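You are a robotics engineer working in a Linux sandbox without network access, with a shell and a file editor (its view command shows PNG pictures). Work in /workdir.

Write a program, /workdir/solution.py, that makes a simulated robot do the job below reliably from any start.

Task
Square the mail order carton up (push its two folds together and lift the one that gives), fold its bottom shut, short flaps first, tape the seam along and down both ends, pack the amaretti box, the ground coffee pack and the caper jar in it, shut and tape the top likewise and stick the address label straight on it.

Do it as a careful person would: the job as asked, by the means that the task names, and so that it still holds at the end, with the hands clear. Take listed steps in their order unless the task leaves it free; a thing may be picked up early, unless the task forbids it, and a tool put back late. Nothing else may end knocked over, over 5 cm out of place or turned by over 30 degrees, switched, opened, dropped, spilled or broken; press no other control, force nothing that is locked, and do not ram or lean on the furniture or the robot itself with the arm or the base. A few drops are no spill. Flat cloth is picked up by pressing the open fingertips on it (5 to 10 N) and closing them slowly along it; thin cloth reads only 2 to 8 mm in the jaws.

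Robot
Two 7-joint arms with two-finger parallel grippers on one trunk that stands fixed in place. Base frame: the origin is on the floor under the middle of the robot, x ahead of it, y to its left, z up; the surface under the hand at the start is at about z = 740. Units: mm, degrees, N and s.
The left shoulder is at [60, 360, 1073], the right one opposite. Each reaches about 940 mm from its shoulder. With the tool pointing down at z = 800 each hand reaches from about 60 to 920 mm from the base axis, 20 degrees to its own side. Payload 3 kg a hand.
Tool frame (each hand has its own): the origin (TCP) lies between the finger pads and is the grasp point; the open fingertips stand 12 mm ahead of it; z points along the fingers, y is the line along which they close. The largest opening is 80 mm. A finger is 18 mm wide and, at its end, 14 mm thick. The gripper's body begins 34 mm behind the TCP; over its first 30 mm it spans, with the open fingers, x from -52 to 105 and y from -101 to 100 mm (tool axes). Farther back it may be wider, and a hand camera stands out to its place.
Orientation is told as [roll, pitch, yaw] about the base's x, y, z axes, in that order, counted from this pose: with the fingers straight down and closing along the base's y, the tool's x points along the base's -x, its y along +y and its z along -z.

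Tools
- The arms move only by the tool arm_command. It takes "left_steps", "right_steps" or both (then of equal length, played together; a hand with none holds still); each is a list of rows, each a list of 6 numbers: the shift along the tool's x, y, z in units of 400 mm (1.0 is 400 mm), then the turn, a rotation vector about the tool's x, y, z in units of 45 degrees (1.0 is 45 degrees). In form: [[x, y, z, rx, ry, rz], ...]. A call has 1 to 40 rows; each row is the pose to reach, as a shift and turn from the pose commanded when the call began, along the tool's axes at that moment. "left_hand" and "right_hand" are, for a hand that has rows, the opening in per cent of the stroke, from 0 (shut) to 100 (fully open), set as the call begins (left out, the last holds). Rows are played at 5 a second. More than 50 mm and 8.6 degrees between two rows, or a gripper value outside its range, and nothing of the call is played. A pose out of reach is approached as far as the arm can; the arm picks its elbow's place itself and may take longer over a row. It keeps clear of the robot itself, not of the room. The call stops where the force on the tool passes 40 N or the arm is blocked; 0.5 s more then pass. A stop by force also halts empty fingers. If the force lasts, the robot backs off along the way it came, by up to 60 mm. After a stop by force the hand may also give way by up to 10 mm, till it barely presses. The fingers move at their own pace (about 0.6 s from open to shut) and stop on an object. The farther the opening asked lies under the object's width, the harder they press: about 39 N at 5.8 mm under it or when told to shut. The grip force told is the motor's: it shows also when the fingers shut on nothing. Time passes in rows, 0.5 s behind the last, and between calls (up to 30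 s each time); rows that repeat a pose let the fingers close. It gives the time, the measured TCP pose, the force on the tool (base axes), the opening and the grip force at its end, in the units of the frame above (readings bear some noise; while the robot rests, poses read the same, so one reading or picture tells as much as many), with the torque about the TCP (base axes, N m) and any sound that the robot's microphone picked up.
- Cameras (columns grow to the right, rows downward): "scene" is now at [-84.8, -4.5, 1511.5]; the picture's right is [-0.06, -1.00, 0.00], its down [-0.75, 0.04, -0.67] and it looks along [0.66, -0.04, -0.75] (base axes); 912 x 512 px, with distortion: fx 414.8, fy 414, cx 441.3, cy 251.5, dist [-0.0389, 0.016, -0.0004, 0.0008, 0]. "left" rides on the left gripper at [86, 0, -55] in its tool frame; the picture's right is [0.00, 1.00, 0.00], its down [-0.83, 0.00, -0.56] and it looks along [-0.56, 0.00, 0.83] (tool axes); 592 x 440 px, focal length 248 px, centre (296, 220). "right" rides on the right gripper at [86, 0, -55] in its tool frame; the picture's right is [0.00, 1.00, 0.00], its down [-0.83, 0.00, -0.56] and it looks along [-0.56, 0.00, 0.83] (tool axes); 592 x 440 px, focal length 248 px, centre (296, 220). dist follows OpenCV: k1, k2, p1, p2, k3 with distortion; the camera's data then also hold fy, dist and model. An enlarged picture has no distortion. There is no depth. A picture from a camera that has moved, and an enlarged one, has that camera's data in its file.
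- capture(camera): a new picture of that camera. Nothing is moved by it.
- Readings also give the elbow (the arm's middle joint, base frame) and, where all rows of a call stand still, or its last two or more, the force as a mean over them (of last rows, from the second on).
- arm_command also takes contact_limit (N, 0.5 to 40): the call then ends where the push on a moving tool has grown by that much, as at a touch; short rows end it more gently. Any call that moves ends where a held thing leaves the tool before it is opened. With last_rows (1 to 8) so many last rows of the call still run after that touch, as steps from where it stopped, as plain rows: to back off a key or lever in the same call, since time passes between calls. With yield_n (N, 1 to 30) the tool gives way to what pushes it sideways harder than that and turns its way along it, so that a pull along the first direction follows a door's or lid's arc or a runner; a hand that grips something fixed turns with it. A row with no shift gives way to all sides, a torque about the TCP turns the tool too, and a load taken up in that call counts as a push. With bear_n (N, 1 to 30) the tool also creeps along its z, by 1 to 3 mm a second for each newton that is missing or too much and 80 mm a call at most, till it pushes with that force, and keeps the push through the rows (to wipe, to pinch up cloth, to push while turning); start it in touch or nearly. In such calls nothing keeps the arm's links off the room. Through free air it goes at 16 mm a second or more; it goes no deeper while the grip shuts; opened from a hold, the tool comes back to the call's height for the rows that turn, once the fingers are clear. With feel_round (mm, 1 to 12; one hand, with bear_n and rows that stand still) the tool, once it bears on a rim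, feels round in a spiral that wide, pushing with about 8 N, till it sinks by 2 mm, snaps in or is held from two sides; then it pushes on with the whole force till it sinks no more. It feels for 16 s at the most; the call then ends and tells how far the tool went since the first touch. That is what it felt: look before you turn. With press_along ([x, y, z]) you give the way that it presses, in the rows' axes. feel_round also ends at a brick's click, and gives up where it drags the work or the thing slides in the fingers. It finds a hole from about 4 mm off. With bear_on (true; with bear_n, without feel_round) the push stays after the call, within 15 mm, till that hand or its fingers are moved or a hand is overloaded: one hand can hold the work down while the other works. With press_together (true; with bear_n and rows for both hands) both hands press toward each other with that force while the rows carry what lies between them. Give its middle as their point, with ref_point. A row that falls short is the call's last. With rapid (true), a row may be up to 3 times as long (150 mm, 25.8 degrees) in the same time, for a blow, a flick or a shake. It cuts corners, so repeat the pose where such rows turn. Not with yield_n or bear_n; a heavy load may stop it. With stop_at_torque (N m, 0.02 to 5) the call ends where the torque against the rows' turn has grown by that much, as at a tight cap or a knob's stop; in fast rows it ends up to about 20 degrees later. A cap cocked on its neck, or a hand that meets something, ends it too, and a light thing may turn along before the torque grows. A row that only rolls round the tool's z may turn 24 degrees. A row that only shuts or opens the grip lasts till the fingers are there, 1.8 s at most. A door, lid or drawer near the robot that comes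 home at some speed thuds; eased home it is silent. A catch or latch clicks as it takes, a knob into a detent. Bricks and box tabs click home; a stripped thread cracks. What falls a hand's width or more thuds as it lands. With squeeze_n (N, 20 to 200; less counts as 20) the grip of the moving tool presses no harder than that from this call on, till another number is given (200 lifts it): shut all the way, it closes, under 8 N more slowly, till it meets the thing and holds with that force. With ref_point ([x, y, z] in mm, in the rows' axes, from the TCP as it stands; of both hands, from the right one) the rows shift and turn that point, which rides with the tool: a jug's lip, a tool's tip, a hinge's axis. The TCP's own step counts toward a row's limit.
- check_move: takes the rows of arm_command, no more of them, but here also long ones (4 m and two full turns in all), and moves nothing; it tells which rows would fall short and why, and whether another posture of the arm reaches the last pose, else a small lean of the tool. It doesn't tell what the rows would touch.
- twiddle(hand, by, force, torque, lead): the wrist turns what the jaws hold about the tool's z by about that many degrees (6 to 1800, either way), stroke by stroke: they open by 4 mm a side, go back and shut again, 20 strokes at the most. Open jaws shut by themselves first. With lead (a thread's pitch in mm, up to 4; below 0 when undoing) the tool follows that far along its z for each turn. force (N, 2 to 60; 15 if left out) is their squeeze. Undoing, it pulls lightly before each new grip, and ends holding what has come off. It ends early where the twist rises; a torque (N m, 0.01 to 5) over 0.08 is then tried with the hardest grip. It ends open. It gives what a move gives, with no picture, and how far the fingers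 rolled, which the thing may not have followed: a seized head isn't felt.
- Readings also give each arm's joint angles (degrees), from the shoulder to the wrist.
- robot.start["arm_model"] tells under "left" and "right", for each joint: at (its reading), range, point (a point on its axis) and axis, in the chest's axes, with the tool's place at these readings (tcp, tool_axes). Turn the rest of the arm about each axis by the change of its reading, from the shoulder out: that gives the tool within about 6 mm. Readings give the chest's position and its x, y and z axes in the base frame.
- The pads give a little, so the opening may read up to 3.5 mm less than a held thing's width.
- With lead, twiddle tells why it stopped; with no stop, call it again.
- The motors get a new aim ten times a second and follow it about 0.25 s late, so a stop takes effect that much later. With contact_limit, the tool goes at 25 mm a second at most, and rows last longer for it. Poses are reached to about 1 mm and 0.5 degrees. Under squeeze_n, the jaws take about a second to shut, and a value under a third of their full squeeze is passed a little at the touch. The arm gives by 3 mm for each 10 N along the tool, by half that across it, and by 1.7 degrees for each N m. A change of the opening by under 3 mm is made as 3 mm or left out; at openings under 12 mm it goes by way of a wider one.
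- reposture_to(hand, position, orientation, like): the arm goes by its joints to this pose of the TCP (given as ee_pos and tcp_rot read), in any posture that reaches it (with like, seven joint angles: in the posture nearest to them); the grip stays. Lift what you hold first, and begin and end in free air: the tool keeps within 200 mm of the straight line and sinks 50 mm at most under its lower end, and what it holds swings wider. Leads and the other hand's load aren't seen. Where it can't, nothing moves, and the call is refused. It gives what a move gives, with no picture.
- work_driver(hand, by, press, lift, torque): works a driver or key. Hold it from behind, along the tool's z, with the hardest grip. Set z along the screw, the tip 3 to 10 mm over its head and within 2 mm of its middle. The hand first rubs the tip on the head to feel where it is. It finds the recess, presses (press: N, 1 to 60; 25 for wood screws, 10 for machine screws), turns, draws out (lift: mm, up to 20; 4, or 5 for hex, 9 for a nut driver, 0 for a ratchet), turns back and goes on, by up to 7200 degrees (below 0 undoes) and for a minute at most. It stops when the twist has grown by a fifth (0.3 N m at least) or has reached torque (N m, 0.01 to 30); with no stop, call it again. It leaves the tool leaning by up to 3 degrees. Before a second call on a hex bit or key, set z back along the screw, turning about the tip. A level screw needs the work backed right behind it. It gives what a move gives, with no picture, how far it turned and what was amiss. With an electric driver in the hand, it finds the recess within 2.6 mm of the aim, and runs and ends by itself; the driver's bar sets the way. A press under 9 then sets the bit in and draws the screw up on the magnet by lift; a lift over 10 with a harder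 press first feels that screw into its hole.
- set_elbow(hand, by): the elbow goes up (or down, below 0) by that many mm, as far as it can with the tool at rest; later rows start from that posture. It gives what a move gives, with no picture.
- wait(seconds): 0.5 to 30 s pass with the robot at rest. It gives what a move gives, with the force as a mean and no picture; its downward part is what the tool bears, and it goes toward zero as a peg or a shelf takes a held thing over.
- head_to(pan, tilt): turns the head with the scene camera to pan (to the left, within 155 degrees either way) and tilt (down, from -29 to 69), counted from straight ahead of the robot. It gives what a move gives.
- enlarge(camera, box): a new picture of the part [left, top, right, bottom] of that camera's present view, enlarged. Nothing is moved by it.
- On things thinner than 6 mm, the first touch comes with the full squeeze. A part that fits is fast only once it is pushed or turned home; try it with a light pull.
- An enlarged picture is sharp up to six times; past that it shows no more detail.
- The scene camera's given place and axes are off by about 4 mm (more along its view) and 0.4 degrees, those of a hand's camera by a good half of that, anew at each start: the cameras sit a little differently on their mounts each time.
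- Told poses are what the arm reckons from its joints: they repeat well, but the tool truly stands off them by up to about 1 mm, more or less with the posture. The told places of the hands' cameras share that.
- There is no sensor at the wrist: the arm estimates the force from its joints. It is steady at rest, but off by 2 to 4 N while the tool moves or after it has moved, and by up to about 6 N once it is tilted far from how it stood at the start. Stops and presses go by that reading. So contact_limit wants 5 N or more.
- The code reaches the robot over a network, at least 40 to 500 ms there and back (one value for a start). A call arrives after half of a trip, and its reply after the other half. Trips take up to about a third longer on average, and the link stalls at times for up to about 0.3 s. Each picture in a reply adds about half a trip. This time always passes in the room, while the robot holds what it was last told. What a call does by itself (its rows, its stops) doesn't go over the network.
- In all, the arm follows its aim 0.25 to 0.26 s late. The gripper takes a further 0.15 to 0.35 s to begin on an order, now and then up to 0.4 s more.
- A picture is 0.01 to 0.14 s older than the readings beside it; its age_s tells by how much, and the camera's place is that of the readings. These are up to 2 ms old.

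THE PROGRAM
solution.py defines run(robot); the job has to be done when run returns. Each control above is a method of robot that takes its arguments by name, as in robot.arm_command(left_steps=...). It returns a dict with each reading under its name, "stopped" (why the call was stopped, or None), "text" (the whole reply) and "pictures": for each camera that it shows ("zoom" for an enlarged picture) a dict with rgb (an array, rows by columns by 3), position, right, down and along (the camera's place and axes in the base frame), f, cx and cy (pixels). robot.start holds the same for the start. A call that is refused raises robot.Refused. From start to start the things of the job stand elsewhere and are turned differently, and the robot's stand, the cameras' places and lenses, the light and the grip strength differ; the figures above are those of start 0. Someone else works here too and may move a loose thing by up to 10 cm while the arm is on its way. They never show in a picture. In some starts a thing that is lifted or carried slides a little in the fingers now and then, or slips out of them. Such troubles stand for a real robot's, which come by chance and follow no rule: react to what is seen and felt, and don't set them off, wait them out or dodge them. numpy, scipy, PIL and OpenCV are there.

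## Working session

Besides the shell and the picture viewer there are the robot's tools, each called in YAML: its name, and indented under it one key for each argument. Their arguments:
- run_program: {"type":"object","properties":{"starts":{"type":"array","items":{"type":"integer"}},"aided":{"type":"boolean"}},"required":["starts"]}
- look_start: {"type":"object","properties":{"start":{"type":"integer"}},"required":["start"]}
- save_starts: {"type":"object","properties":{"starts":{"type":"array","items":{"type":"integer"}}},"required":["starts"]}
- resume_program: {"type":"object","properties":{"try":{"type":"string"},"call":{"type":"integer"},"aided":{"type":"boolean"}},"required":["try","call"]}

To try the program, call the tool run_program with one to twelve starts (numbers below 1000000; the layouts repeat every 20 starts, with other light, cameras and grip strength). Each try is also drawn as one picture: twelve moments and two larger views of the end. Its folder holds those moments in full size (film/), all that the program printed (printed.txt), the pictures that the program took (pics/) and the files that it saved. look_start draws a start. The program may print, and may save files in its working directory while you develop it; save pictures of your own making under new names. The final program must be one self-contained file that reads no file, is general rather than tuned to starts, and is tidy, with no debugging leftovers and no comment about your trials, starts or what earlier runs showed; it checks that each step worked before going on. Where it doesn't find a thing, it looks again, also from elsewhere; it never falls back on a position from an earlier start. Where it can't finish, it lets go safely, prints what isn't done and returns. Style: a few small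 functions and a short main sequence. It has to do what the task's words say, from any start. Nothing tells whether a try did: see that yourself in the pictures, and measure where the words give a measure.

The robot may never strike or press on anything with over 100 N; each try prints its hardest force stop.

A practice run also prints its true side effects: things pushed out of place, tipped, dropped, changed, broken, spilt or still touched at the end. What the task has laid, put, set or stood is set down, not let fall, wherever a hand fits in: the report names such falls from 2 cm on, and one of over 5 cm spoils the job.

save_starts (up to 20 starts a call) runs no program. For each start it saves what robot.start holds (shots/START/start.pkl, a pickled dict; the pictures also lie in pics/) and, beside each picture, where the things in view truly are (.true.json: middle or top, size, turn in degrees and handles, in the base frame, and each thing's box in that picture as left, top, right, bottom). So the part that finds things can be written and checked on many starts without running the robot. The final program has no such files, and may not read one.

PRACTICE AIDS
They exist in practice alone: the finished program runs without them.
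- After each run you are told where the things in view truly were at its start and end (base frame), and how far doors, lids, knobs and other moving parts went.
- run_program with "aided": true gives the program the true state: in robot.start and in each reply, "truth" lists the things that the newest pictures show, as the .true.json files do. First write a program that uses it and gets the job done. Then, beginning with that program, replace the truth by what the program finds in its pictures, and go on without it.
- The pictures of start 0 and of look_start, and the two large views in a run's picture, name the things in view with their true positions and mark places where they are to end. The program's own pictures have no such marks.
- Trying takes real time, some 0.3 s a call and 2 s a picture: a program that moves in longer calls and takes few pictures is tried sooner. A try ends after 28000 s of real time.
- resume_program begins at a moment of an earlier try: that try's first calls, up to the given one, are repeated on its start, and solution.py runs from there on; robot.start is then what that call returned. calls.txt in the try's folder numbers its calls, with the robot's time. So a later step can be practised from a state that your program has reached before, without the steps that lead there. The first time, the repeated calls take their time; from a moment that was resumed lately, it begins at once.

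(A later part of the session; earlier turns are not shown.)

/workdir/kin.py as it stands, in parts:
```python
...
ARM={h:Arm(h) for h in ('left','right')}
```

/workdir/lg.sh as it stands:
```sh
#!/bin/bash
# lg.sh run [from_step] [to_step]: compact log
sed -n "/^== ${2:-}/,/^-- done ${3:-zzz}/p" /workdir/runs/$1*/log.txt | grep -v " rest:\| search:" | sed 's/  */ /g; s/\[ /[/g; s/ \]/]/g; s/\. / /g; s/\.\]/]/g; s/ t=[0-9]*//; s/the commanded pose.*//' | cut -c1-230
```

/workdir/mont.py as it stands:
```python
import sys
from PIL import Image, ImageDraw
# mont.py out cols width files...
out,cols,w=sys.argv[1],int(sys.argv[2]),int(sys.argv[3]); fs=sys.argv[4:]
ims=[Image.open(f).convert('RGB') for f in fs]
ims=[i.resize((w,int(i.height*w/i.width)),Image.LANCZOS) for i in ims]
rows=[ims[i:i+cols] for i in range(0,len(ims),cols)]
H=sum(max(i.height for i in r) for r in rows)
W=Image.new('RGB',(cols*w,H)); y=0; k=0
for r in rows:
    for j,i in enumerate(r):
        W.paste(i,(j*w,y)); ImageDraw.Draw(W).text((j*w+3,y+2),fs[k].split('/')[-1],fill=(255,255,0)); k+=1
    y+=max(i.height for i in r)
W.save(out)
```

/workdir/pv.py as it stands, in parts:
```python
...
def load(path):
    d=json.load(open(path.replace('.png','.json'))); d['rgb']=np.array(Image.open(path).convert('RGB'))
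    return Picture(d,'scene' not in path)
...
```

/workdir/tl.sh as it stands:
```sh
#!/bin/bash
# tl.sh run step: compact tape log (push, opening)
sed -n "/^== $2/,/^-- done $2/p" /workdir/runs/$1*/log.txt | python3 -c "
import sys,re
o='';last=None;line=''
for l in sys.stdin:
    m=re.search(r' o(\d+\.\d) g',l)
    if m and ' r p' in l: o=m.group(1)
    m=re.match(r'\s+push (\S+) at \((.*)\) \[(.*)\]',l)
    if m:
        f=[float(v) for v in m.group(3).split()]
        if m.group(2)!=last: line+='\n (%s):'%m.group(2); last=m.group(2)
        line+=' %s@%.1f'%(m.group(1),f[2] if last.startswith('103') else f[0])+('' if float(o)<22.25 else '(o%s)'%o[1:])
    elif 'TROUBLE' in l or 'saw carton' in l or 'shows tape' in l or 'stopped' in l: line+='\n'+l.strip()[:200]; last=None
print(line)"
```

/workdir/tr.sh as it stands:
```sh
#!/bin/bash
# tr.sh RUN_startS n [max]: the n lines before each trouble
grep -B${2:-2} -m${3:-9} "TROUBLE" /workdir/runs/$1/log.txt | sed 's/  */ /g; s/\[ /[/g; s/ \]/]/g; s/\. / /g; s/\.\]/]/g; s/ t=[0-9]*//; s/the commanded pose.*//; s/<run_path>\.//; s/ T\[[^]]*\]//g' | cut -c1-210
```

```bash
cd /workdir && grep -n "^\[21[4-6]\]" runs/072_start1/log.txt | cut -c1-80; for s in 19 0 16 15 7; do echo $s $(grep -m1 "push.* at (-122" runs/072_start$s/log.txt) $(grep -m1 -B1 "push.* at (-122" runs/072_start$s/log.txt | head -1 | cut -c1-140); done; grep -h "push.* at (-122, -9" runs/072_start1/log.txt | awk '{print $6}' | uniq -c;  python3 mont.py v/m.png 2 700 runs/072_start1/film/07_414s.png runs/072_start1/film/08_548s.png
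```

```text
285:[214] run_tape:1157 t=480 r p[ 256.7 -313.3 1064.6] r[75 38  0] F[-0.7 -1.1 
286:[216] _pu:1476 t=486 r p[ 209.9 -333.7 1006. ] r[85 16  4] F[ 0.9 -4.1 -2.9]
19 push 2.9 at (-122, -9, 74) [-19.8 0. -1.5] [178] _pu:1476 t=414 r p[ 259.4 -307.5 1000.5] r[85 15 6] F[-2.3 0.2 -1.5] T[-24 40 -26] o22.0 g41 e1391
0 push 2.0 at (-122, -9, 74) [-17.2 0. 3. ] [192] _pu:1476 t=416 r p[ 274.9 -297.7 1005.6] r[85 15 7] F[-3.6 2.3 -3.6] T[ -2 12 -34] o21.9 g38 e1397
16 push 3.6 at (-122, -9, 74) [-21.8 0. 1.5] [167] _pu:1476 t=385 r p[ 275.6 -303.3 1004.6] r[85 15 8] F[-2.1 -2.2 -4.9] T[ 8 59 -8] o22.0 g23 e1392
15 push 2.6 at (-122, -9, 74) [-16.6 0. 0.4] [242] _pu:1476 t=551 r p[ 289.2 -261.3 1002.1] r[85 15 4] F[-3.1 -3.3 -4.6] T[ 16 -9 -15] o22.0 g26 e1392
7 push -0.8 at (-122, -9, 74) [-20.9 0. 1.6] [176] _pu:1476 t=417 r p[ 272.9 -264.3 1003.8] r[85 16 1] F[ 3.5 -1. 1.1] T[-48 31 46] o22.0 g24 e1395
     33 74)
```

View /workdir/v/m.png

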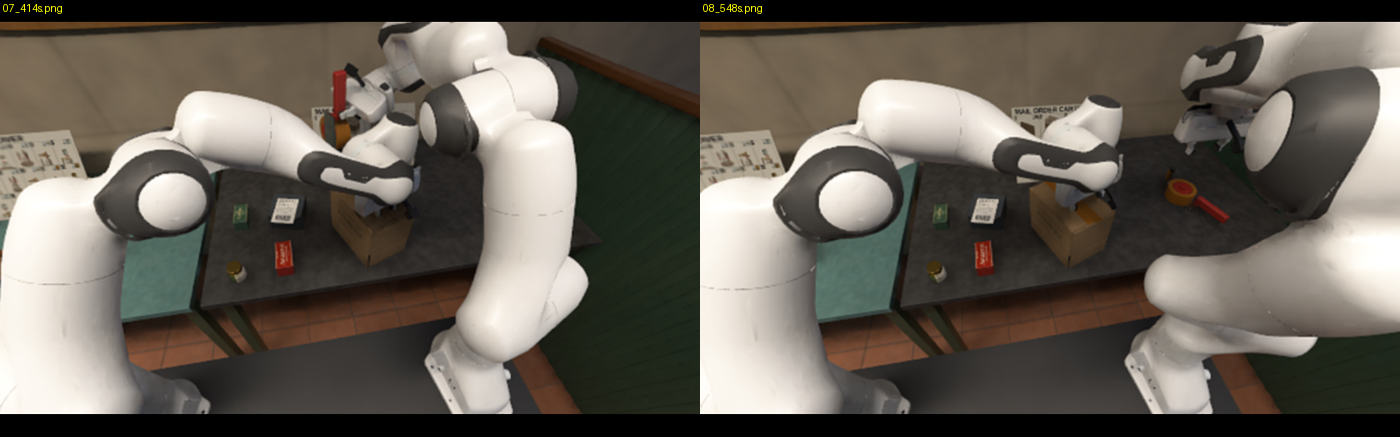

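```bash
cd /workdir && ./tl.sh 072_start1 tape_bottom | cut -c1-260; grep -B1 "push.* at (-122" runs/072_start1/log.txt | grep -v "push\|^--" | sed -n '21,33p' | sed 's/  */ /g' | cut -c1-140; grep "grasp_gun\|using_gun" runs/072_start1/log.txt | sed 's/  */ /g' | cut -c1-140
```

```text
saw carton (493.5 -216.2 22.4) [ 87.  100.7  46. ]  match 0.94
 (116, -48, 0): -0.6@15.5 -0.4@14.0 -0.4@12.5 -0.4@11.0 -0.7@9.5 -0.7@8.0 -0.4@6.5 0.6@5.0 2.6@3.5 3.1@2.0 3.9@0.6 3.7@-0.2
 (116, -40, 0): 4.0@-1.1
 (116, -31, 0): 3.9@-1.9
 (116, -22, 0): 4.6@-2.7
 (116, -13, 0): 4.4@-3.0(o2.3)
 (103, 10, 10): -4.9@10.5 -5.0@9.0 -5.6@7.5 -3.4@6.0 -1.9@4.5 1.5@3.0 1.5@3.0 1.7@3.0 1.6@3.0
 (97, 10, 10): 2.1@-3.0
 (91, 10, 10): 1.7@-3.0
 (85, 10, 10): 4.2@-3.0
 (-122, -9, 74): 1.9@-20.5(o7.3) 3.3@-19.0(o7.3) 4.0@-17.5(o7.3) 3.6@-16.0(o7.3) 3.4@-14.5(o7.3) 2.8@-13.0(o7.3) 2.6@-11.5(o7.3) 3.1@-10.0(o7.3) 3.2@-8.5(o7.3) 3.3@-7.0(o7.3) 3.8@-5.5(o7.3) 3.1@-4.0(o7.3) 2.9@-2.5(o7.3) 3.0@-1.0(o7.3) 3.8@0.5(o7.3) 2.9@2.0(o7.
!! TROUBLE <run_path>.Trouble: the roller does not meet the carton
saw carton (490.2 -213.0 24.2) [ 86.2 111.6  91. ]  match 0.97
 (116, -48, 0): -0.8@15.5 -0.2@14.0 -0.8@12.5 -1.2@11.0 -0.5@9.5 -0.7@8.0 -0.2@6.5 2.0@5.0 2.7@3.5 3.4@2.0 3.6@0.9
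 (116, -40, 0): 4.5@-0.0
 (116, -31, 0): 3.5@-0.3
 (116, -22, 0): 3.5@-1.2
 (116, -13, 0): 4.3@-2.2
 (103, 10, 10): -3.5@10.5 -3.4@9.0 -3.0@7.5 -3.2@6.0 2.4@4.5 2.7@4.5 2.7@4.5 2.6@4.5 2.6@4.5
 (97, 10, 10): 2.7@-2.2
 (91, 10, 10): 1.8@-2.2
 (85, 10, 10): 2.7@-2.2
 (-122, -9, 74): -0.0@-19.7(o2.6) 2.4@-18.2(o2.6) 3.3@-16.7(o2.6) 3.5@-15.2(o2.6) 3.8@-13.7(o2.6) 2.4@-12.2(o2.6) 3.1@-10.7(o2.6) 2.0@-9.2(o2.6) 2.5@-7.7(o2.6) 4.8@-6.2(o2.6) 5.9@-4.7(o2.6) 6.9@-3.7(o2.6) 8.1@-3.3(o2.6)
 (-122, -17, 74): 7.5@-3.3(o2.6)
 (-122, -25, 74): 5.6@-3.3(o2.6)
 (-122, -33, 74): 8.3@-2.1(o2.6)
 (-122, -41, 74): 7.9@-2.1(o2.6)
 (-122, -49, 74): 8.0@-2.1(o2.6)
saw carton (492.2 -212.5 25.4) [ 86.  111.6  94.2]  match 0.97
shows tape 1.00 (82)
shows tape 1.00 (82)
shows tape 0.73 (60)
saw carton (611.0 -120.0 14.4) [88.5 96.3 45.7]  match 0.93
 (116, -48, 0): -0.8@15.5 -0.3@14.0 -0.2@12.5 0.0@11.0 0.4@9.5 1.3@8.0 2.9@6.5 3.9@5.0 3.9@4.3 4.1@3.4
 (116, -40, 0): 3.6@2.8
 (116, -31, 0): 3.7@1.7
 (116, -22, 0): 3.9@0.8
 (116, -13, 0): 4.4@-0.0
 (103, 10, 10): -0.7@10.5 -0.6@9.0 1.1@7.5 0.2@6.0 0.9@4.5 5.0@3.0 6.5@2.7 7.0@2.7 7.2@2.7 7.2@2.7
 (97, 10, 10): 6.7@-0.0
 (91, 10, 10): 2.9@-0.0
 (85, 10, 10): 8.1@-0.0
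 (-122, -9, 68): -0.2@-17.5 1.7@-16.0 0.6@-14.5 0.1@-13.0 0.5@-11.5 1.3@-10.0 -0.7@-8.5 0.1@-7.0 0.7@-5.5 3.0@-4.0 4.2@-2.5 5.0@-1.1 4.6@-0.3
 (-122, -17, 68): 7.9@0.9
 (-122, -25, 68): 6.2@0.9
 (-122, -33, 68): 5.9@0.9
 (-122, -41, 68): 4.5@1.1
 (-122, -49, 68): 6.7@2.3
saw carton (613.0 -119.8 15.6) [88.9 94.8 81. ]  match 0.96
shows tape 1.00 (82)
shows tape 1.00 (82)
shows tape 0.76 (62)
saw carton (571.0 -145.2 22.2) [88.2 90.8 43.9]  match 0.95
!! TROUBLE <run_path>.Trouble: the arm was stopped: stopped in row 6 (right hand): the held thing left the tool; the commanded pose is now the measured one
saw carton (571.0 -145.8 22.2) [88.  91.6 56.3]  match 0.94
!! TROUBLE <run_path>.Trouble: the arm was stopped: stopped in row 6 (right hand): the held thing left the tool; the commanded pose is now the measured one
saw carton (570.5 -146.8 22.2) [88.2 95.4 56.4]  match 0.93
 (116, -48, 0): -1.2@15.5 -1.7@14.0 -1.6@12.5 -1.3@11.0 -0.2@9.5 0.9@8.0 1.7@6.5 2.5@5.0 2.8@3.9
 (116, -40, 0): 2.9@3.1
 (116, -31, 0): 3.4@2.3
 (116, -22, 0): 2.6@1.9
 (116, -13, 0): 3.3@0.9
 (103, 10, 10): -5.9@10.5 -5.9@9.0 -4.8@7.5 -5.1@6.0 -4.3@4.5 -4.3@3.0 -1.6@1.5 1.5@0.4 1.7@0.4 1.6@0.4 1.7@0.4
 (97, 10, 10): 1.7@0.9
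 (91, 10, 10): 1.6@0.9
 (85, 10, 10): 1.3@0.9
 (-122, -9, 74): 2.6@-16.6 4.3@-15.1 4.5@-13.6 4.7@-12.1 4.3@-10.6 3.8@-9.1 4.8@-7.6 5.3@-6.1 5.8@-4.6 5.3@-3.1 7.1@-1.6 8.6@-0.1 8.6@0.4 9.4@0.9
 (-122, -17, 74): 7.9@0.9
 (-122, -25, 74): 8.6@1.8
 (-122, -33, 74): 8.4@2.3
 (-122, -41, 74): 8.1@3.0
 (-122, -49, 74): 10.8@3.8
saw carton (571.0 -144.2 22.2) [88.8 87.6 80.7]  match 0.96
shows tape 1.00 (82)
shows tape 1.00 (82)
shows tape 0.76 (62)
saw carton (552.0 -165.8 26.4) [87.  99.6 80.5]  match 0.95
 (116, -48, 0): -0.9@15.5 -1.1@14.0 -0.7@12.5 -1.7@11.0 -0.9@9.5 -1.1@8.0 0.0@6.5 1.6@5.0 2.3@3.5 3.0@2.0 3.0@0.9
 (116, -40, 0): 2.8@-0.3
 (116, -31, 0): 2.7@-1.5
 (116, -22, 0): 2.4@-2.8(o2.5)
 (116, -13, 0): 2.8@-4.3(o2.5)
 (103, 10, 10): -4.8@10.5 -4.7@9.0 -4.1@7.5 -4.2@6.0 -3.8@4.5 -2.2@3.0 1.1@1.5 1.3@1.5 1.5@1.5 1.4@1.5
 (97, 10, 10): 2.0@-4.3
 (91, 10, 10): 1.4@-4.3
 (85, 10, 10): 1.5@-4.3
 (-122, -9, 74): 3.6@-21.8 3.8@-20.3 4.0@-18.8 4.7@-17.3 3.7@-15.8 4.2@-14.3 4.0@-12.8 3.8@-11.3 3.4@-9.8 3.2@-8.3 2.4@-6.8 5.7@-5.3 7.7@-3.8 7.9@-2.7 8.8@-1.7 8.6@-1.3
 (-122, -17, 74): 7.7@-0.8(o2.5)
 (-122, -25, 74): 7.8@0.3(o2.5)
 (-122, -33, 74): 9.0@1.4(o2.8)
 (-122, -41, 74): 8.0@1.6(o2.8)
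 (-122, -49, 74): 8.3@2.5(o3.0)
saw carton (553.0 -165.5 26.4) [87.4 79.7 83.2]  match 0.97
shows tape 1.00 (82)
shows tape 1.00 (82)
shows tape 0.62 (51)
saw carton (572.8 -147.0 24.7) [ 88.2 100.3  47.8]  match 0.92
 (116, -48, 0): 0.5@15.5 0.6@14.0 -0.2@12.5 1.2@11.0 1.8@9.5 1.8@8.0 2.4@6.5 4.0@5.0 4.4@3.8 4.5@2.7
 (116, -40, 0): 4.2@1.8
 (116, -31, 0): 5.0@0.6
 (116, -22, 0): 4.1@0.0
 (116, -13, 0): 4.6@-1.2
 (103, 10, 10): -6.8@10.5 -6.7@9.0 -6.5@7.5 -6.1@6.0 -6.2@4.5 -5.9@3.0 -1.2@1.5 0.4@1.5 0.3@1.5 0.3@1.5 0.3@1.5
 (97, 10, 10): -1.9@-1.2
 (91, 10, 10): -2.7@-1.2
 (85, 10, 10): 0.7@-1.2
 (-122, -9, 74): 1.2@-18.7 0.8@-17.2 0.4@-15.7 0.9@-14.2 0.7@-12.7 -0.0@-11.2 -0.1@-9.7 -0.2@-8.2 -0.7@-6.7 -0.2@-5.2 0.6@-3.7 2.0@-2.2 4.2@-0.7 6.2@0.8 5.9@0.9 5.7@1.2
 (-122, -17, 74): 5.2@1.6
 (-122, -25, 74): 6.8@2.3
 (-122, -33, 74): 3.9@2.3
 (-122, -41, 74): 7.1@3.8
 (-122, -49, 74): 5.7@3.8(o2.5)
saw carton (574.2 -145.5 25.7) [88.2 83.7 85.1]  match 0.98
shows tape 1.00 (82)
shows tape 1.00 (82)
shows tape 0.54 (44)
saw carton (537.2 -177.8 25.1) [88.8 90.5 43.9]  match 0.96
 (116, -48, 0): -0.8@15.5 -0.8@14.0 -0.9@12.5 -1.0@11.0 -0.5@9.5 -0.6@8.0 0.2@6.5 1.2@5.0 2.4@3.5 3.3@2.0 3.0@1.0
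 (116, -40, 0): 3.4@-0.1
 (116, -31, 0): 3.5@-1.0
 (116, -22, 0): 4.0@-1.8
 (116, -13, 0): 4.2@-2.3
 (103, 10, 10): -1.6@10.5 -0.8@9.0 -3.2@7.5 -2.9@6.0 -1.5@4.5 -1.9@3.0 -1.8@1.5 0.0@0.0 4.0@-1.5 4.6@-1.5 4.6@-1.5 4.5@-1.5 4.5@-1.5
 (97, 10, 10): 4.8@-2.3
 (91, 10, 10): 5.3@-2.3
 (85, 10, 10): 4.6@-2.3
 (-122, -9, 74): 2.9@-19.8 3.1@-18.3 1.7@-16.8 2.4@-15.3 3.3@-13.8 3.2@-12.3 3.2@-10.8 3.4@-9.3 3.2@-7.8 3.3@-6.3 1.9@-4.8 5.8@-3.3 8.1@-1.8 8.2@-1.8 8.0@-1.8
 (-122, -17, 74): 7.6@-1.7
 (-122, -25, 74): 7.2@-1.4
 (-122, -33, 74): 7.8@-0.8
 (-122, -41, 74): 8.2@-0.6
 (-122, -49, 74): 7.6@-0.6
saw carton (538.2 -177.2 27.4) [87.6 94.8 80.4]  match 0.97
shows tape 1.00 (82)
shows tape 1.00 (82)
shows tape 0.48 (39)
[310] _pu:1476 t=650 r p[ 213.3 -342. 1007.5] r[85 16 7] F[ 8. -11.5 -3.7] T[33 83 52] o22.6 g32 e1396 
[311] _pu:1476 t=651 r p[ 213.2 -341.6 1007.6] r[85 16 7] F[ 4.2 -12.7 -4.7] T[32 64 51] o22.6 g32 e1396 
[312] _pu:1476 t=652 r p[ 214.4 -341. 1006.9] r[85 15 7] F[ 1.8 -11.4 -5.1] T[-1 35 37] o22.6 g31 e1396 
[313] _pu:1476 t=653 r p[ 215.3 -340.3 1006.6] r[85 15 7] F[ 0.9 -11. -6.4] T[10 32 30] o22.6 g31 e1396 
[314] _pu:1476 t=654 r p[ 216.5 -339.2 1006.5] r[85 15 7] F[-0.4 -9. -6.4] T[10 34 15] o22.6 g32 e1396 
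[315] _pu:1476 t=654 r p[ 218.3 -338. 1006.5] r[85 15 6] F[ 0.4 -7.6 -6.1] T[15 21 -3] o22.6 g31 e1396 
[316] _pu:1476 t=655 r p[ 218.8 -337.6 1006.6] r[85 15 6] F[-0.1 -7.5 -6. ] T[ 9 29 -8] o22.6 g31 e1396 
[317] _pu:1476 t=656 r p[ 220.7 -336.6 1006.6] r[85 15 6] F[ 0.2 -5.8 -6.1] T[ 20 22 -12] o22.6 g31 e1395 
[318] _pu:1476 t=657 r p[ 221.9 -335.6 1006.1] r[85 15 6] F[-0.6 -5.3 -5.8] T[ 17 23 -18] o22.6 g32 e1395 
[319] _pu:1476 t=658 r p[ 222.1 -335.3 1006.5] r[85 15 6] F[-3.3 -6. -6.2] T[ 3 28 -15] o22.6 g31 e1395 
[320] _pu:1476 t=659 r p[ 223.7 -334.3 1006.7] r[85 16 6] F[-4. -5.6 -5.1] T[-11 47 -45] o22.6 g32 e1395 
[321] _pu:1476 t=660 r p[ 224.2 -333.9 1006. ] r[85 16 6] F[-5.7 -4.5 -4.5] T[-22 50 -40] o22.6 g31 e1395 
[322] _pu:1476 t=660 r p[ 225. -333.5 1005.9] r[85 16 6] F[-6.9 -3.9 -3.9] T[-40 61 -47] o22.6 g31 e1395 
[169] grasp_gun:1030 t=396 r p[ 539.3 -766.2 829.1] r[ 0 -18 34] F[-0.7 1.2 0.8] T[-19 -10 -28] o51.6 g0 e1279 
[170] grasp_gun:1031 t=400 r p[ 539.3 -766.9 769.2] r[ 0 -18 34] F[-0.6 0.3 0.5] T[ 6 4 -16] o51.6 g0 e1245 
[171] grasp_gun:1032 t=403 r p[ 539. -766.7 769.2] r[ 0 -18 34] F[-1.2 1.1 1. ] T[ -6 -23 -1] o22.0 g31 e1245 
[173] using_gun:1075 t=405 r p[ 539.5 -767.1 828.4] r[ 0 -18 34] F[ 0.5 1.1 -5.3] T[-27 14 -13] o22.0 g32 e1279 
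[174] using_gun:1076 t=407 r p[ 539.9 -766.3 1029. ] r[ 0 -18 34] F[-1.3 -0.2 -4.8] T[-15 14 -5] o22.0 g31 e1353 
[236] using_gun:1081 t=505 r p[ 236.5 -474. 1125.5] r[85 15 4] F[-1.3 -2.1 -4.5] T[-10 45 -35] o27.0 g32 e1399 
[264] grasp_gun:1030 t=564 r p[ 542.7 -765.5 829.3] r[ 0 -18 20] F[-0.1 -0.2 1.2] T[-4 12 8] o51.9 g0 e1297 
[265] grasp_gun:1031 t=566 r p[ 541.7 -765.1 768.8] r[ 0 -18 20] F[-1. 0.4 1. ] T[-4 4 0] o51.9 g0 e1263 
[266] grasp_gun:1032 t=569 r p[ 541.4 -765. 768.9] r[ 0 -18 20] F[-0.7 0.9 -0.3] T[ 11 -12 5] o22.0 g32 e1262 
[268] using_gun:1075 t=571 r p[ 541.5 -764.8 828.8] r[ 0 -18 20] F[ 0.4 1.1 -5.7] T[-26 24 -12] o22.0 g31 e1297 
[269] using_gun:1076 t=574 r p[ 542.1 -764.7 1028.5] r[ 0 -18 20] F[-0.9 1.3 -4.8] T[-23 4 -27] o22.0 g32 e1362 
```

```bash
cd /workdir && python3 -c "
from kin import *
a=ARM['right']; np.set_printoptions(precision=2,suppress=True)
print(a.pt,a.ax,a.rg,sep='\n')"; for r in 072_start7 072_start15; do grep -B1 "push.* at (-122" runs/$r/log.txt | grep -v "push\|^--" | tail -20 | sed -n '1p;20p' | sed 's/  */ /g' | cut -c1-140; grep "push.* at (-122" runs/$r/log.txt | tail -1; done
```

```text
[[  60.  -360.  1072.8]
 [  60.  -360.  1072.8]
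 [  50.7 -360.7 1388.7]
 [ 132.8 -352.5 1391.1]
 [ 511.7 -314.4 1295. ]
 [ 511.7 -314.4 1295. ]
 [ 599.2 -305.6 1188. ]]
[[ 0.    0.    1.  ]
 [-0.08  1.    0.  ]
 [-0.03 -0.    1.  ]
 [-0.1   0.99 -0.  ]
 [ 0.89  0.09 -0.44]
 [-0.1   1.    0.  ]
 [-0.    0.   -1.  ]]
[[-164.  164.]
 [ -99.   99.]
 [-164.  164.]
 [   6.  174.]
 [-164.  164.]
 [ -33.  179.]
 [-209.  119.]]
[194] _pu:1476 t=437 r p[ 289.9 -258.9 963.7] r[85 16 1] F[-0.9 -3.7 1.3] T[-63 77 39] o22.2 g23 e1398 
[457] _pu:1476 t=1052 r p[ 305.6 -268.2 888.4] r[85 16 5] F[-1.2 -3.3 1.4] T[-67 58 56] o22.2 g23 e1358 
   push 4.3 at (-122, -49, 74) [-1.1  0.  -0.2]
[256] _pu:1476 t=564 r p[ 304.7 -255.7 993.7] r[85 16 4] F[-7.6 -5. -4.3] T[-18 38 -47] o22.0 g26 e1394 
[464] _pu:1476 t=1038 r p[ 309.7 -248.2 890.3] r[85 16 5] F[-10. -3.9 -3.8] T[ -8 34 -42] o22.0 g26 e1363 
   push 9.1 at (-122, -49, 74) [-1.4  0.   2.3]
```

View /workdir/runs/072_start7/film.png

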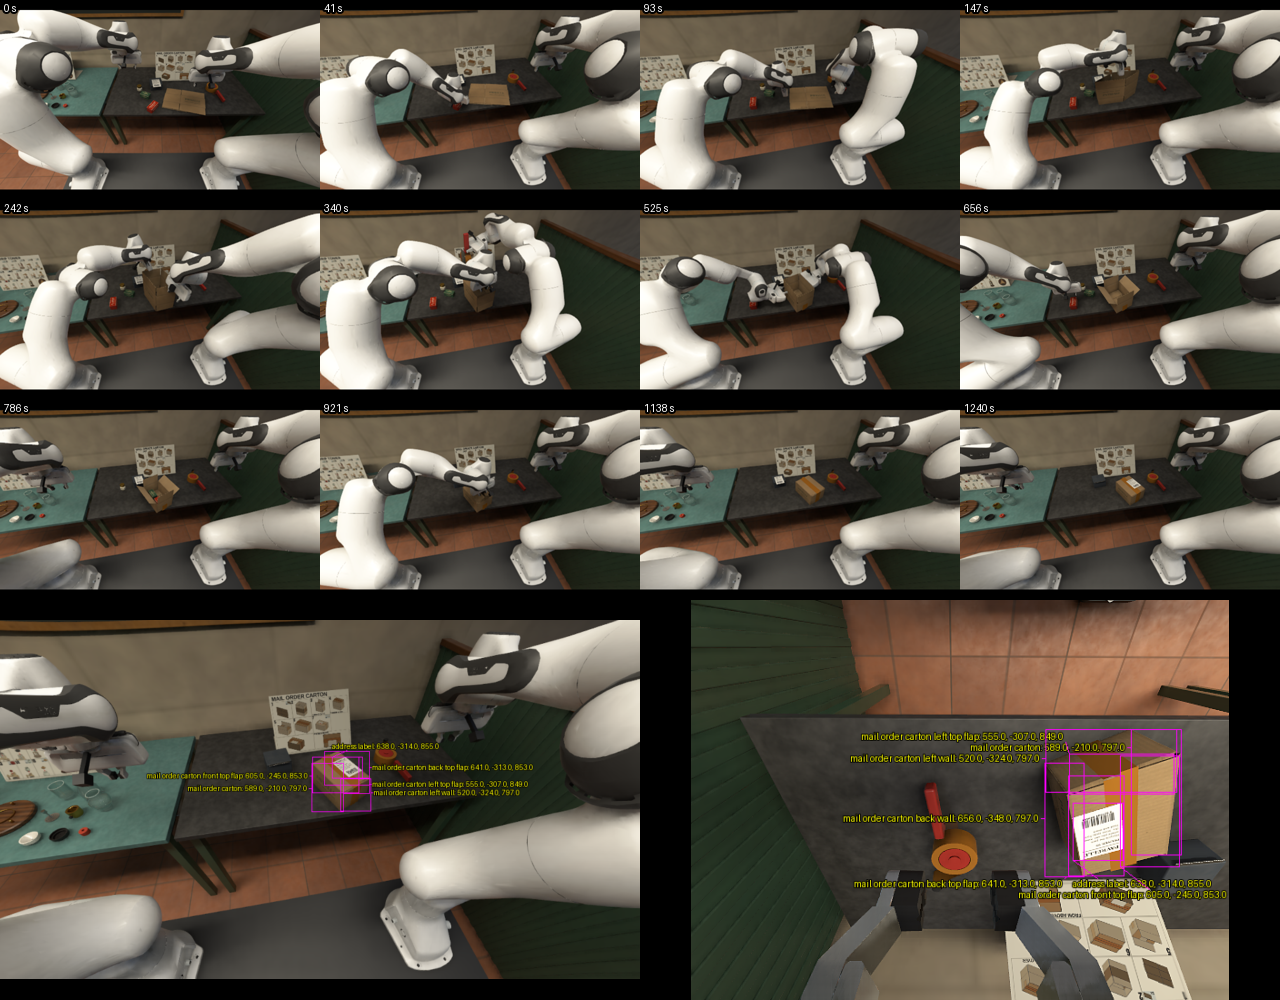

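```bash
cd /workdir && for s in 7 15; do ./lg.sh 072_start$s square_carton turn_carton_to_spot | head -24 | sed 's/ T\[[^]]*\]//g; s/ e[0-9]\{4\}//g' | cut -c1-200; done; ./tr.sh 072_start0 4 9 | grep -B4 "missed"
```

```text
== square_carton
[68] picture right bbf=0 btf=0 bw=149 fbf=0 ftf=1 lbf=0 lw=30 rbf=0 rtf=0 rw=30 C[576.5 -159 871] yaw 88.7 
 saw carton (579.2 -159.8 90.0) [29.9 -1.8 -1.2] match 0.95
[69] square_carton:874 l p[587.6 -58.9 1060.3] r[0 0 -60] F[-0.1 -0.2 -0.9] o24.0 g0 | r p[570.4 -259.3 1059.6] r[0 0 -60] F[2 -1.1 -0.4] o24.0 g0 
[70] square_carton:875 l p[587.7 -59.2 1025.7] r[0 0 -60] F[0.1 0.6 0.4] o24.0 g0 | r p[570.2 -259.7 1024.4] r[0 0 -60] F[1.8 -1.1 0.1] o24.0 g0 
[71] square_carton:876 l p[587.8 -58.9 983.4] r[0 0 -60] F[0 -0.3 -1.1] o24.0 g0 | r p[570.4 -259.4 982.5] r[0 0 -60] F[1.9 -1.3 0.5] o24.0 g0 
[72] square_carton:877 l p[585.7 -60 983.7] r[0 0 -60] F[-0.1 2.4 -1.1] o3.4 g24 | r p[572.8 -258.1 982.5] r[0 0 -60] F[1.2 -3.1 0.4] o3.4 g23 
[73] square_carton:878 l p[585.7 -60.1 983.7] r[0 0 -60] F[-0.1 2.5 -1.2] o3.4 g23 | r p[572.8 -258.1 982.5] r[0 0 -60] F[1.4 -3.2 0.3] o3.4 g24 
[74] square_carton:879 l p[608.6 -51.4 995] r[0 0 -9] F[0.5 4.2 -2.3] o3.4 g23 | r p[549.5 -266.5 994.4] r[0 0 -9] F[1 -4.4 -1.7] o3.4 g23 
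[75] square_carton:880 l p[608.5 -51.8 985.5] r[0 0 -9] F[0.2 2.1 0.6] o3.4 g24 | r p[549.3 -266.9 984.4] r[0 0 -9] F[1.5 -3.7 -0.3] o3.4 g24 
[76] square_carton:881 l p[608.5 -51.8 985.6] r[0 0 -9] F[-0.7 -0.4 0.9] o30.4 g0 | r p[549.5 -266.1 984.5] r[0 0 -9] F[1.8 -1.1 -0.1] o30.4 g0 
[77] square_carton:882 l p[608.7 -52.1 1060.7] r[0 0 -9] F[0.4 -0.4 -0.7] o30.4 g0 | r p[549.6 -266.8 1058.8] r[0 0 -9] F[1.9 -2.1 -0.8] o30.4 g0 
[80] picture right bbf=0 btf=0 bw=92 fbf=0 ftf=1 lbf=1 lw=87 rbf=0 rtf=0 rw=87 C[577.5 -158 871] yaw 82.6 
 saw carton (583.2 -160.0 83.2) [87 -1.2 4.8] match 0.88
-- done square_carton at call 80
== turn_carton_to_spot
[82] picture right bbf=0 btf=0 bw=92 fbf=0 ftf=1 lbf=1 lw=87 rbf=0 rtf=0 rw=87 C[577.5 -158 871] yaw 82.6 
 saw carton (580.8 -159.5 83.1) [87.9 -0.9 0.9] match 0.91
[84] turn_carton_to_spot:898 l p[504.7 -147.9 1060.7] r[0 0 -97] F[0.1 -0.9 -0.4] o30.4 g0 
[85] turn_carton_to_spot:899 l p[504.3 -147.9 986.3] r[0 0 -97] F[-0.5 0.2 0.7] o30.4 g0 
[86] turn_carton_to_spot:900 l p[504.5 -147.8 986.1] r[0 0 -97] F[-0.3 0.7 0.4] o3.4 g24 
[87] turn_carton_to_spot:901 l p[553.3 -88.4 1003.6] r[0 0 -161] F[0.3 0.3 -2.8] o3.4 g24 
[88] turn_carton_to_spot:902 l p[552.9 -88.1 987.3] r[0 0 -162] F[-0.4 0.5 -0.9] o3.4 g24 
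[89] turn_carton_to_spot:903 l p[552.9 -88 987.6] r[0 0 -162] F[-0.4 0.3 -0.9] o30.4 g0 
== square_carton
[81] picture right bbf=0 btf=0 bw=162 fbf=0 ftf=1 lbf=0 lw=17 rbf=0 rtf=0 rw=17 C[585 -150.5 871] yaw 89.0 
 saw carton (586.8 -148.0 90.2) [17.2 -1.2 -0.9] match 0.96
[82] square_carton:874 l p[596.6 -48.3 1058.4] r[0 0 -73] F[-1.7 1.5 -0.8] o23.9 g0 | r p[576.5 -247.5 1059.5] r[0 0 -73] F[0.1 0.3 0.8] o23.9 g0 
[83] square_carton:875 l p[596.3 -49.4 1023.3] r[0 0 -73] F[-0.6 1.2 -0.7] o23.9 g0 | r p[575.6 -246.7 1024.4] r[0 0 -73] F[-0.8 1.6 0.4] o23.9 g0 
[84] square_carton:876 l p[596 -48.9 981] r[0 0 -73] F[-0.1 0 0.5] o23.9 g0 | r p[576.6 -247.1 982.7] r[0 0 -73] F[0.2 0.9 -0.9] o23.9 g0 
[85] square_carton:877 l p[590.1 -51.2 980.5] r[0 0 -73] F[0.4 1.3 0.4] o3.4 g26 | r p[582 -245 982.9] r[0 0 -72] F[0 1.6 -0.2] o3.4 g26 
[86] square_carton:878 l p[590.1 -51.2 980.5] r[0 0 -73] F[0.2 1.3 0.4] o3.4 g25 | r p[582 -245 982.9] r[0 0 -72] F[0.3 1.7 -0.5] o3.4 g26 
[87] square_carton:879 l p[629.8 -35.8 992.5] r[0 0 32] F[-5.4 -0.2 -2.5] o4.2 g25 | r p[541.5 -261.4 994.9] r[0 0 32] F[5.3 0.8 -0.1] o4.2 g26 
[88] square_carton:879 l p[620.6 -41.4 992.9] r[0 0 -10] F[-1.2 1.6 -1.8] o3.4 g26 | r p[552.9 -255.2 995] r[0 0 -10] F[-0.3 -1.5 -0.9] o3.4 g25 
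[89] square_carton:880 l p[620 -41.4 982.7] r[0 0 -10] F[-1.1 1.2 -0.4] o3.4 g26 | r p[552.4 -255.1 984.4] r[0 0 -10] F[0.4 -1.4 -0.4] o3.4 g26 
[90] square_carton:881 l p[620 -41.5 982.7] r[0 0 -10] F[-0.7 0.5 -0.1] o30.4 g0 | r p[552.5 -254.1 984.9] r[0 0 -10] F[0.6 -0.2 0.3] o30.4 g0 
[91] square_carton:882 l p[620.8 -41.8 1057.5] r[0 0 -10] F[-1.3 2 -1.3] o30.4 g0 | r p[552.9 -254.7 1059.5] r[0 0 -10] F[-0.2 1 0.4] o30.4 g0 
[94] picture right bbf=-1 btf=0 bw=91 fbf=-1 ftf=1 lbf=0 lw=88 rbf=0 rtf=0 rw=88 C[588.5 -149 871] yaw 80.5 
 saw carton (590.8 -147.5 81.0) [88.5 -0.7 -1.5] match 0.92
-- done square_carton at call 94
== turn_carton_to_spot
[96] picture right bbf=-1 btf=0 bw=91 fbf=-1 ftf=1 lbf=0 lw=88 rbf=0 rtf=0 rw=88 C[588.5 -149 871] yaw 80.5 
 saw carton (590.8 -147.5 81.0) [88.5 -0.8 -1.6] match 0.93
[98] turn_carton_to_spot:898 l p[514.4 -134.7 1058.2] r[-1 0 -99] F[-1.1 0.1 -0.3] o30.4 g0 
[99] turn_carton_to_spot:899 l p[514.7 -133.4 983.3] r[0 0 -99] F[0 1 -0.4] o30.4 g0 
[100] turn_carton_to_spot:900 l p[514.7 -133.4 983.4] r[0 0 -99] F[0.1 1.7 -0.4] o3.4 g25 
[101] turn_carton_to_spot:901 l p[559 -74.5 1001] r[0 0 -159] F[-2 0.9 -2.1] o3.4 g26 
[102] turn_carton_to_spot:902 l p[559.4 -73.7 985.5] r[0 0 -159] F[-0.3 1.6 0.2] o3.4 g26 
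[14] picture left bbf=0 btf=0 bw=178 fbf=0 ftf=0 lbf=0 ltf=0 lw=2 rbf=0 I[608.0, -127.0, 818.0] -147.0 
[15] pick_good:711 l p[451.9 4.9 835.1] r[0 0 -100] F[0.8 1.3 0] o68.0 g0 e1338 
[16] pick_good:712 l p[452.6 4.8 786.2] r[0 0 -100] F[0.7 -0.4 0.2] o68.0 g0 e1313 
[17] pick_good:713 l p[452.6 4.8 786.1] r[0 0 -100] F[0.9 -0.4 0.1] o47.9 g0 e1313 
!! TROUBLE Trouble: the fingers missed the amaretti box
```

```bash
cd /workdir && ./lg.sh 072_start0 make_room make_room | grep "saw amar\|pick_good\|TROUBLE" | sed 's/ T\[[^]]*\]//g' | cut -c1-150 | head -14; python3 - <<'E'
import json
T=json.load(open('/workdir/runs/072_start0/truth.json'))
for k in list(T)[:14]:
    t=T[k].get('amaretti box')
    if t: print(k,t['centre'],t['yaw'],t.get('size'))
E
```

```text
 saw amaretti box (454.4 3.5 79.9) err -0.6 -3.5 -0.1 match 0.97
[13] pick_good:704 l p[454.3 3.2 870.2] r[0 0 -100] F[0.9 0.3 -0.5] o68.0 g0 e1353 
[15] pick_good:711 l p[451.9 4.9 835.1] r[0 0 -100] F[0.8 1.3 0] o68.0 g0 e1338 
[16] pick_good:712 l p[452.6 4.8 786.2] r[0 0 -100] F[0.7 -0.4 0.2] o68.0 g0 e1313 
[17] pick_good:713 l p[452.6 4.8 786.1] r[0 0 -100] F[0.9 -0.4 0.1] o47.9 g0 e1313 
!! TROUBLE <run_path>.Trouble: the fingers missed the amaretti box
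 saw amaretti box (448.2 67.6 80.6) err -0.8 -3.4 -0.4 match 0.96
[27] pick_good:704 l p[448.4 68.7 870.2] r[0 0 -100] F[2.6 0.2 0.9] o68.0 g0 e1368 
[29] pick_good:711 l p[446.2 71.2 835.3] r[0 0 -99] F[0.7 -0.9 -0.1] o68.0 g0 e1355 
[30] pick_good:712 l p[445.9 70.3 786] r[0 0 -99] F[-0.3 1.1 -0.4] o68.0 g0 e1328 
[31] pick_good:713 l p[445.9 70.3 786.1] r[0 0 -99] F[-0.1 1 -0.5] o50.0 g17 e1328 
1 [455.0, 7.0, 765.0] 80.0 [100.0, 52.0, 50.0]
3 [455.0, 7.0, 765.0] 80.0 [100.0, 52.0, 50.0]
5 [455.0, 7.0, 765.0] 80.0 [100.0, 52.0, 50.0]
7 [455.0, 7.0, 765.0] 80.0 [100.0, 52.0, 50.0]
9 [455.0, 7.0, 765.0] 80.0 [100.0, 52.0, 50.0]
12 [455.0, 7.0, 765.0] 80.0 [100.0, 52.0, 50.0]
14 [455.0, 7.0, 765.0] 80.0 [100.0, 52.0, 50.0]
18 [449.0, 71.0, 765.0] 81.0 [100.0, 52.0, 50.0]
26 [449.0, 71.0, 765.0] 81.0 [100.0, 52.0, 50.0]
28 [449.0, 71.0, 765.0] 81.0 [100.0, 52.0, 50.0]
41 [578.0, 249.0, 765.0] -180.0 [100.0, 52.0, 50.0]
47 [578.0, 249.0, 765.0] -180.0 [100.0, 52.0, 50.0]
53 [578.0, 249.0, 765.0] -180.0 [100.0, 52.0, 50.0]
55 [578.0, 249.0, 765.0] -180.0 [100.0, 52.0, 50.0]
```

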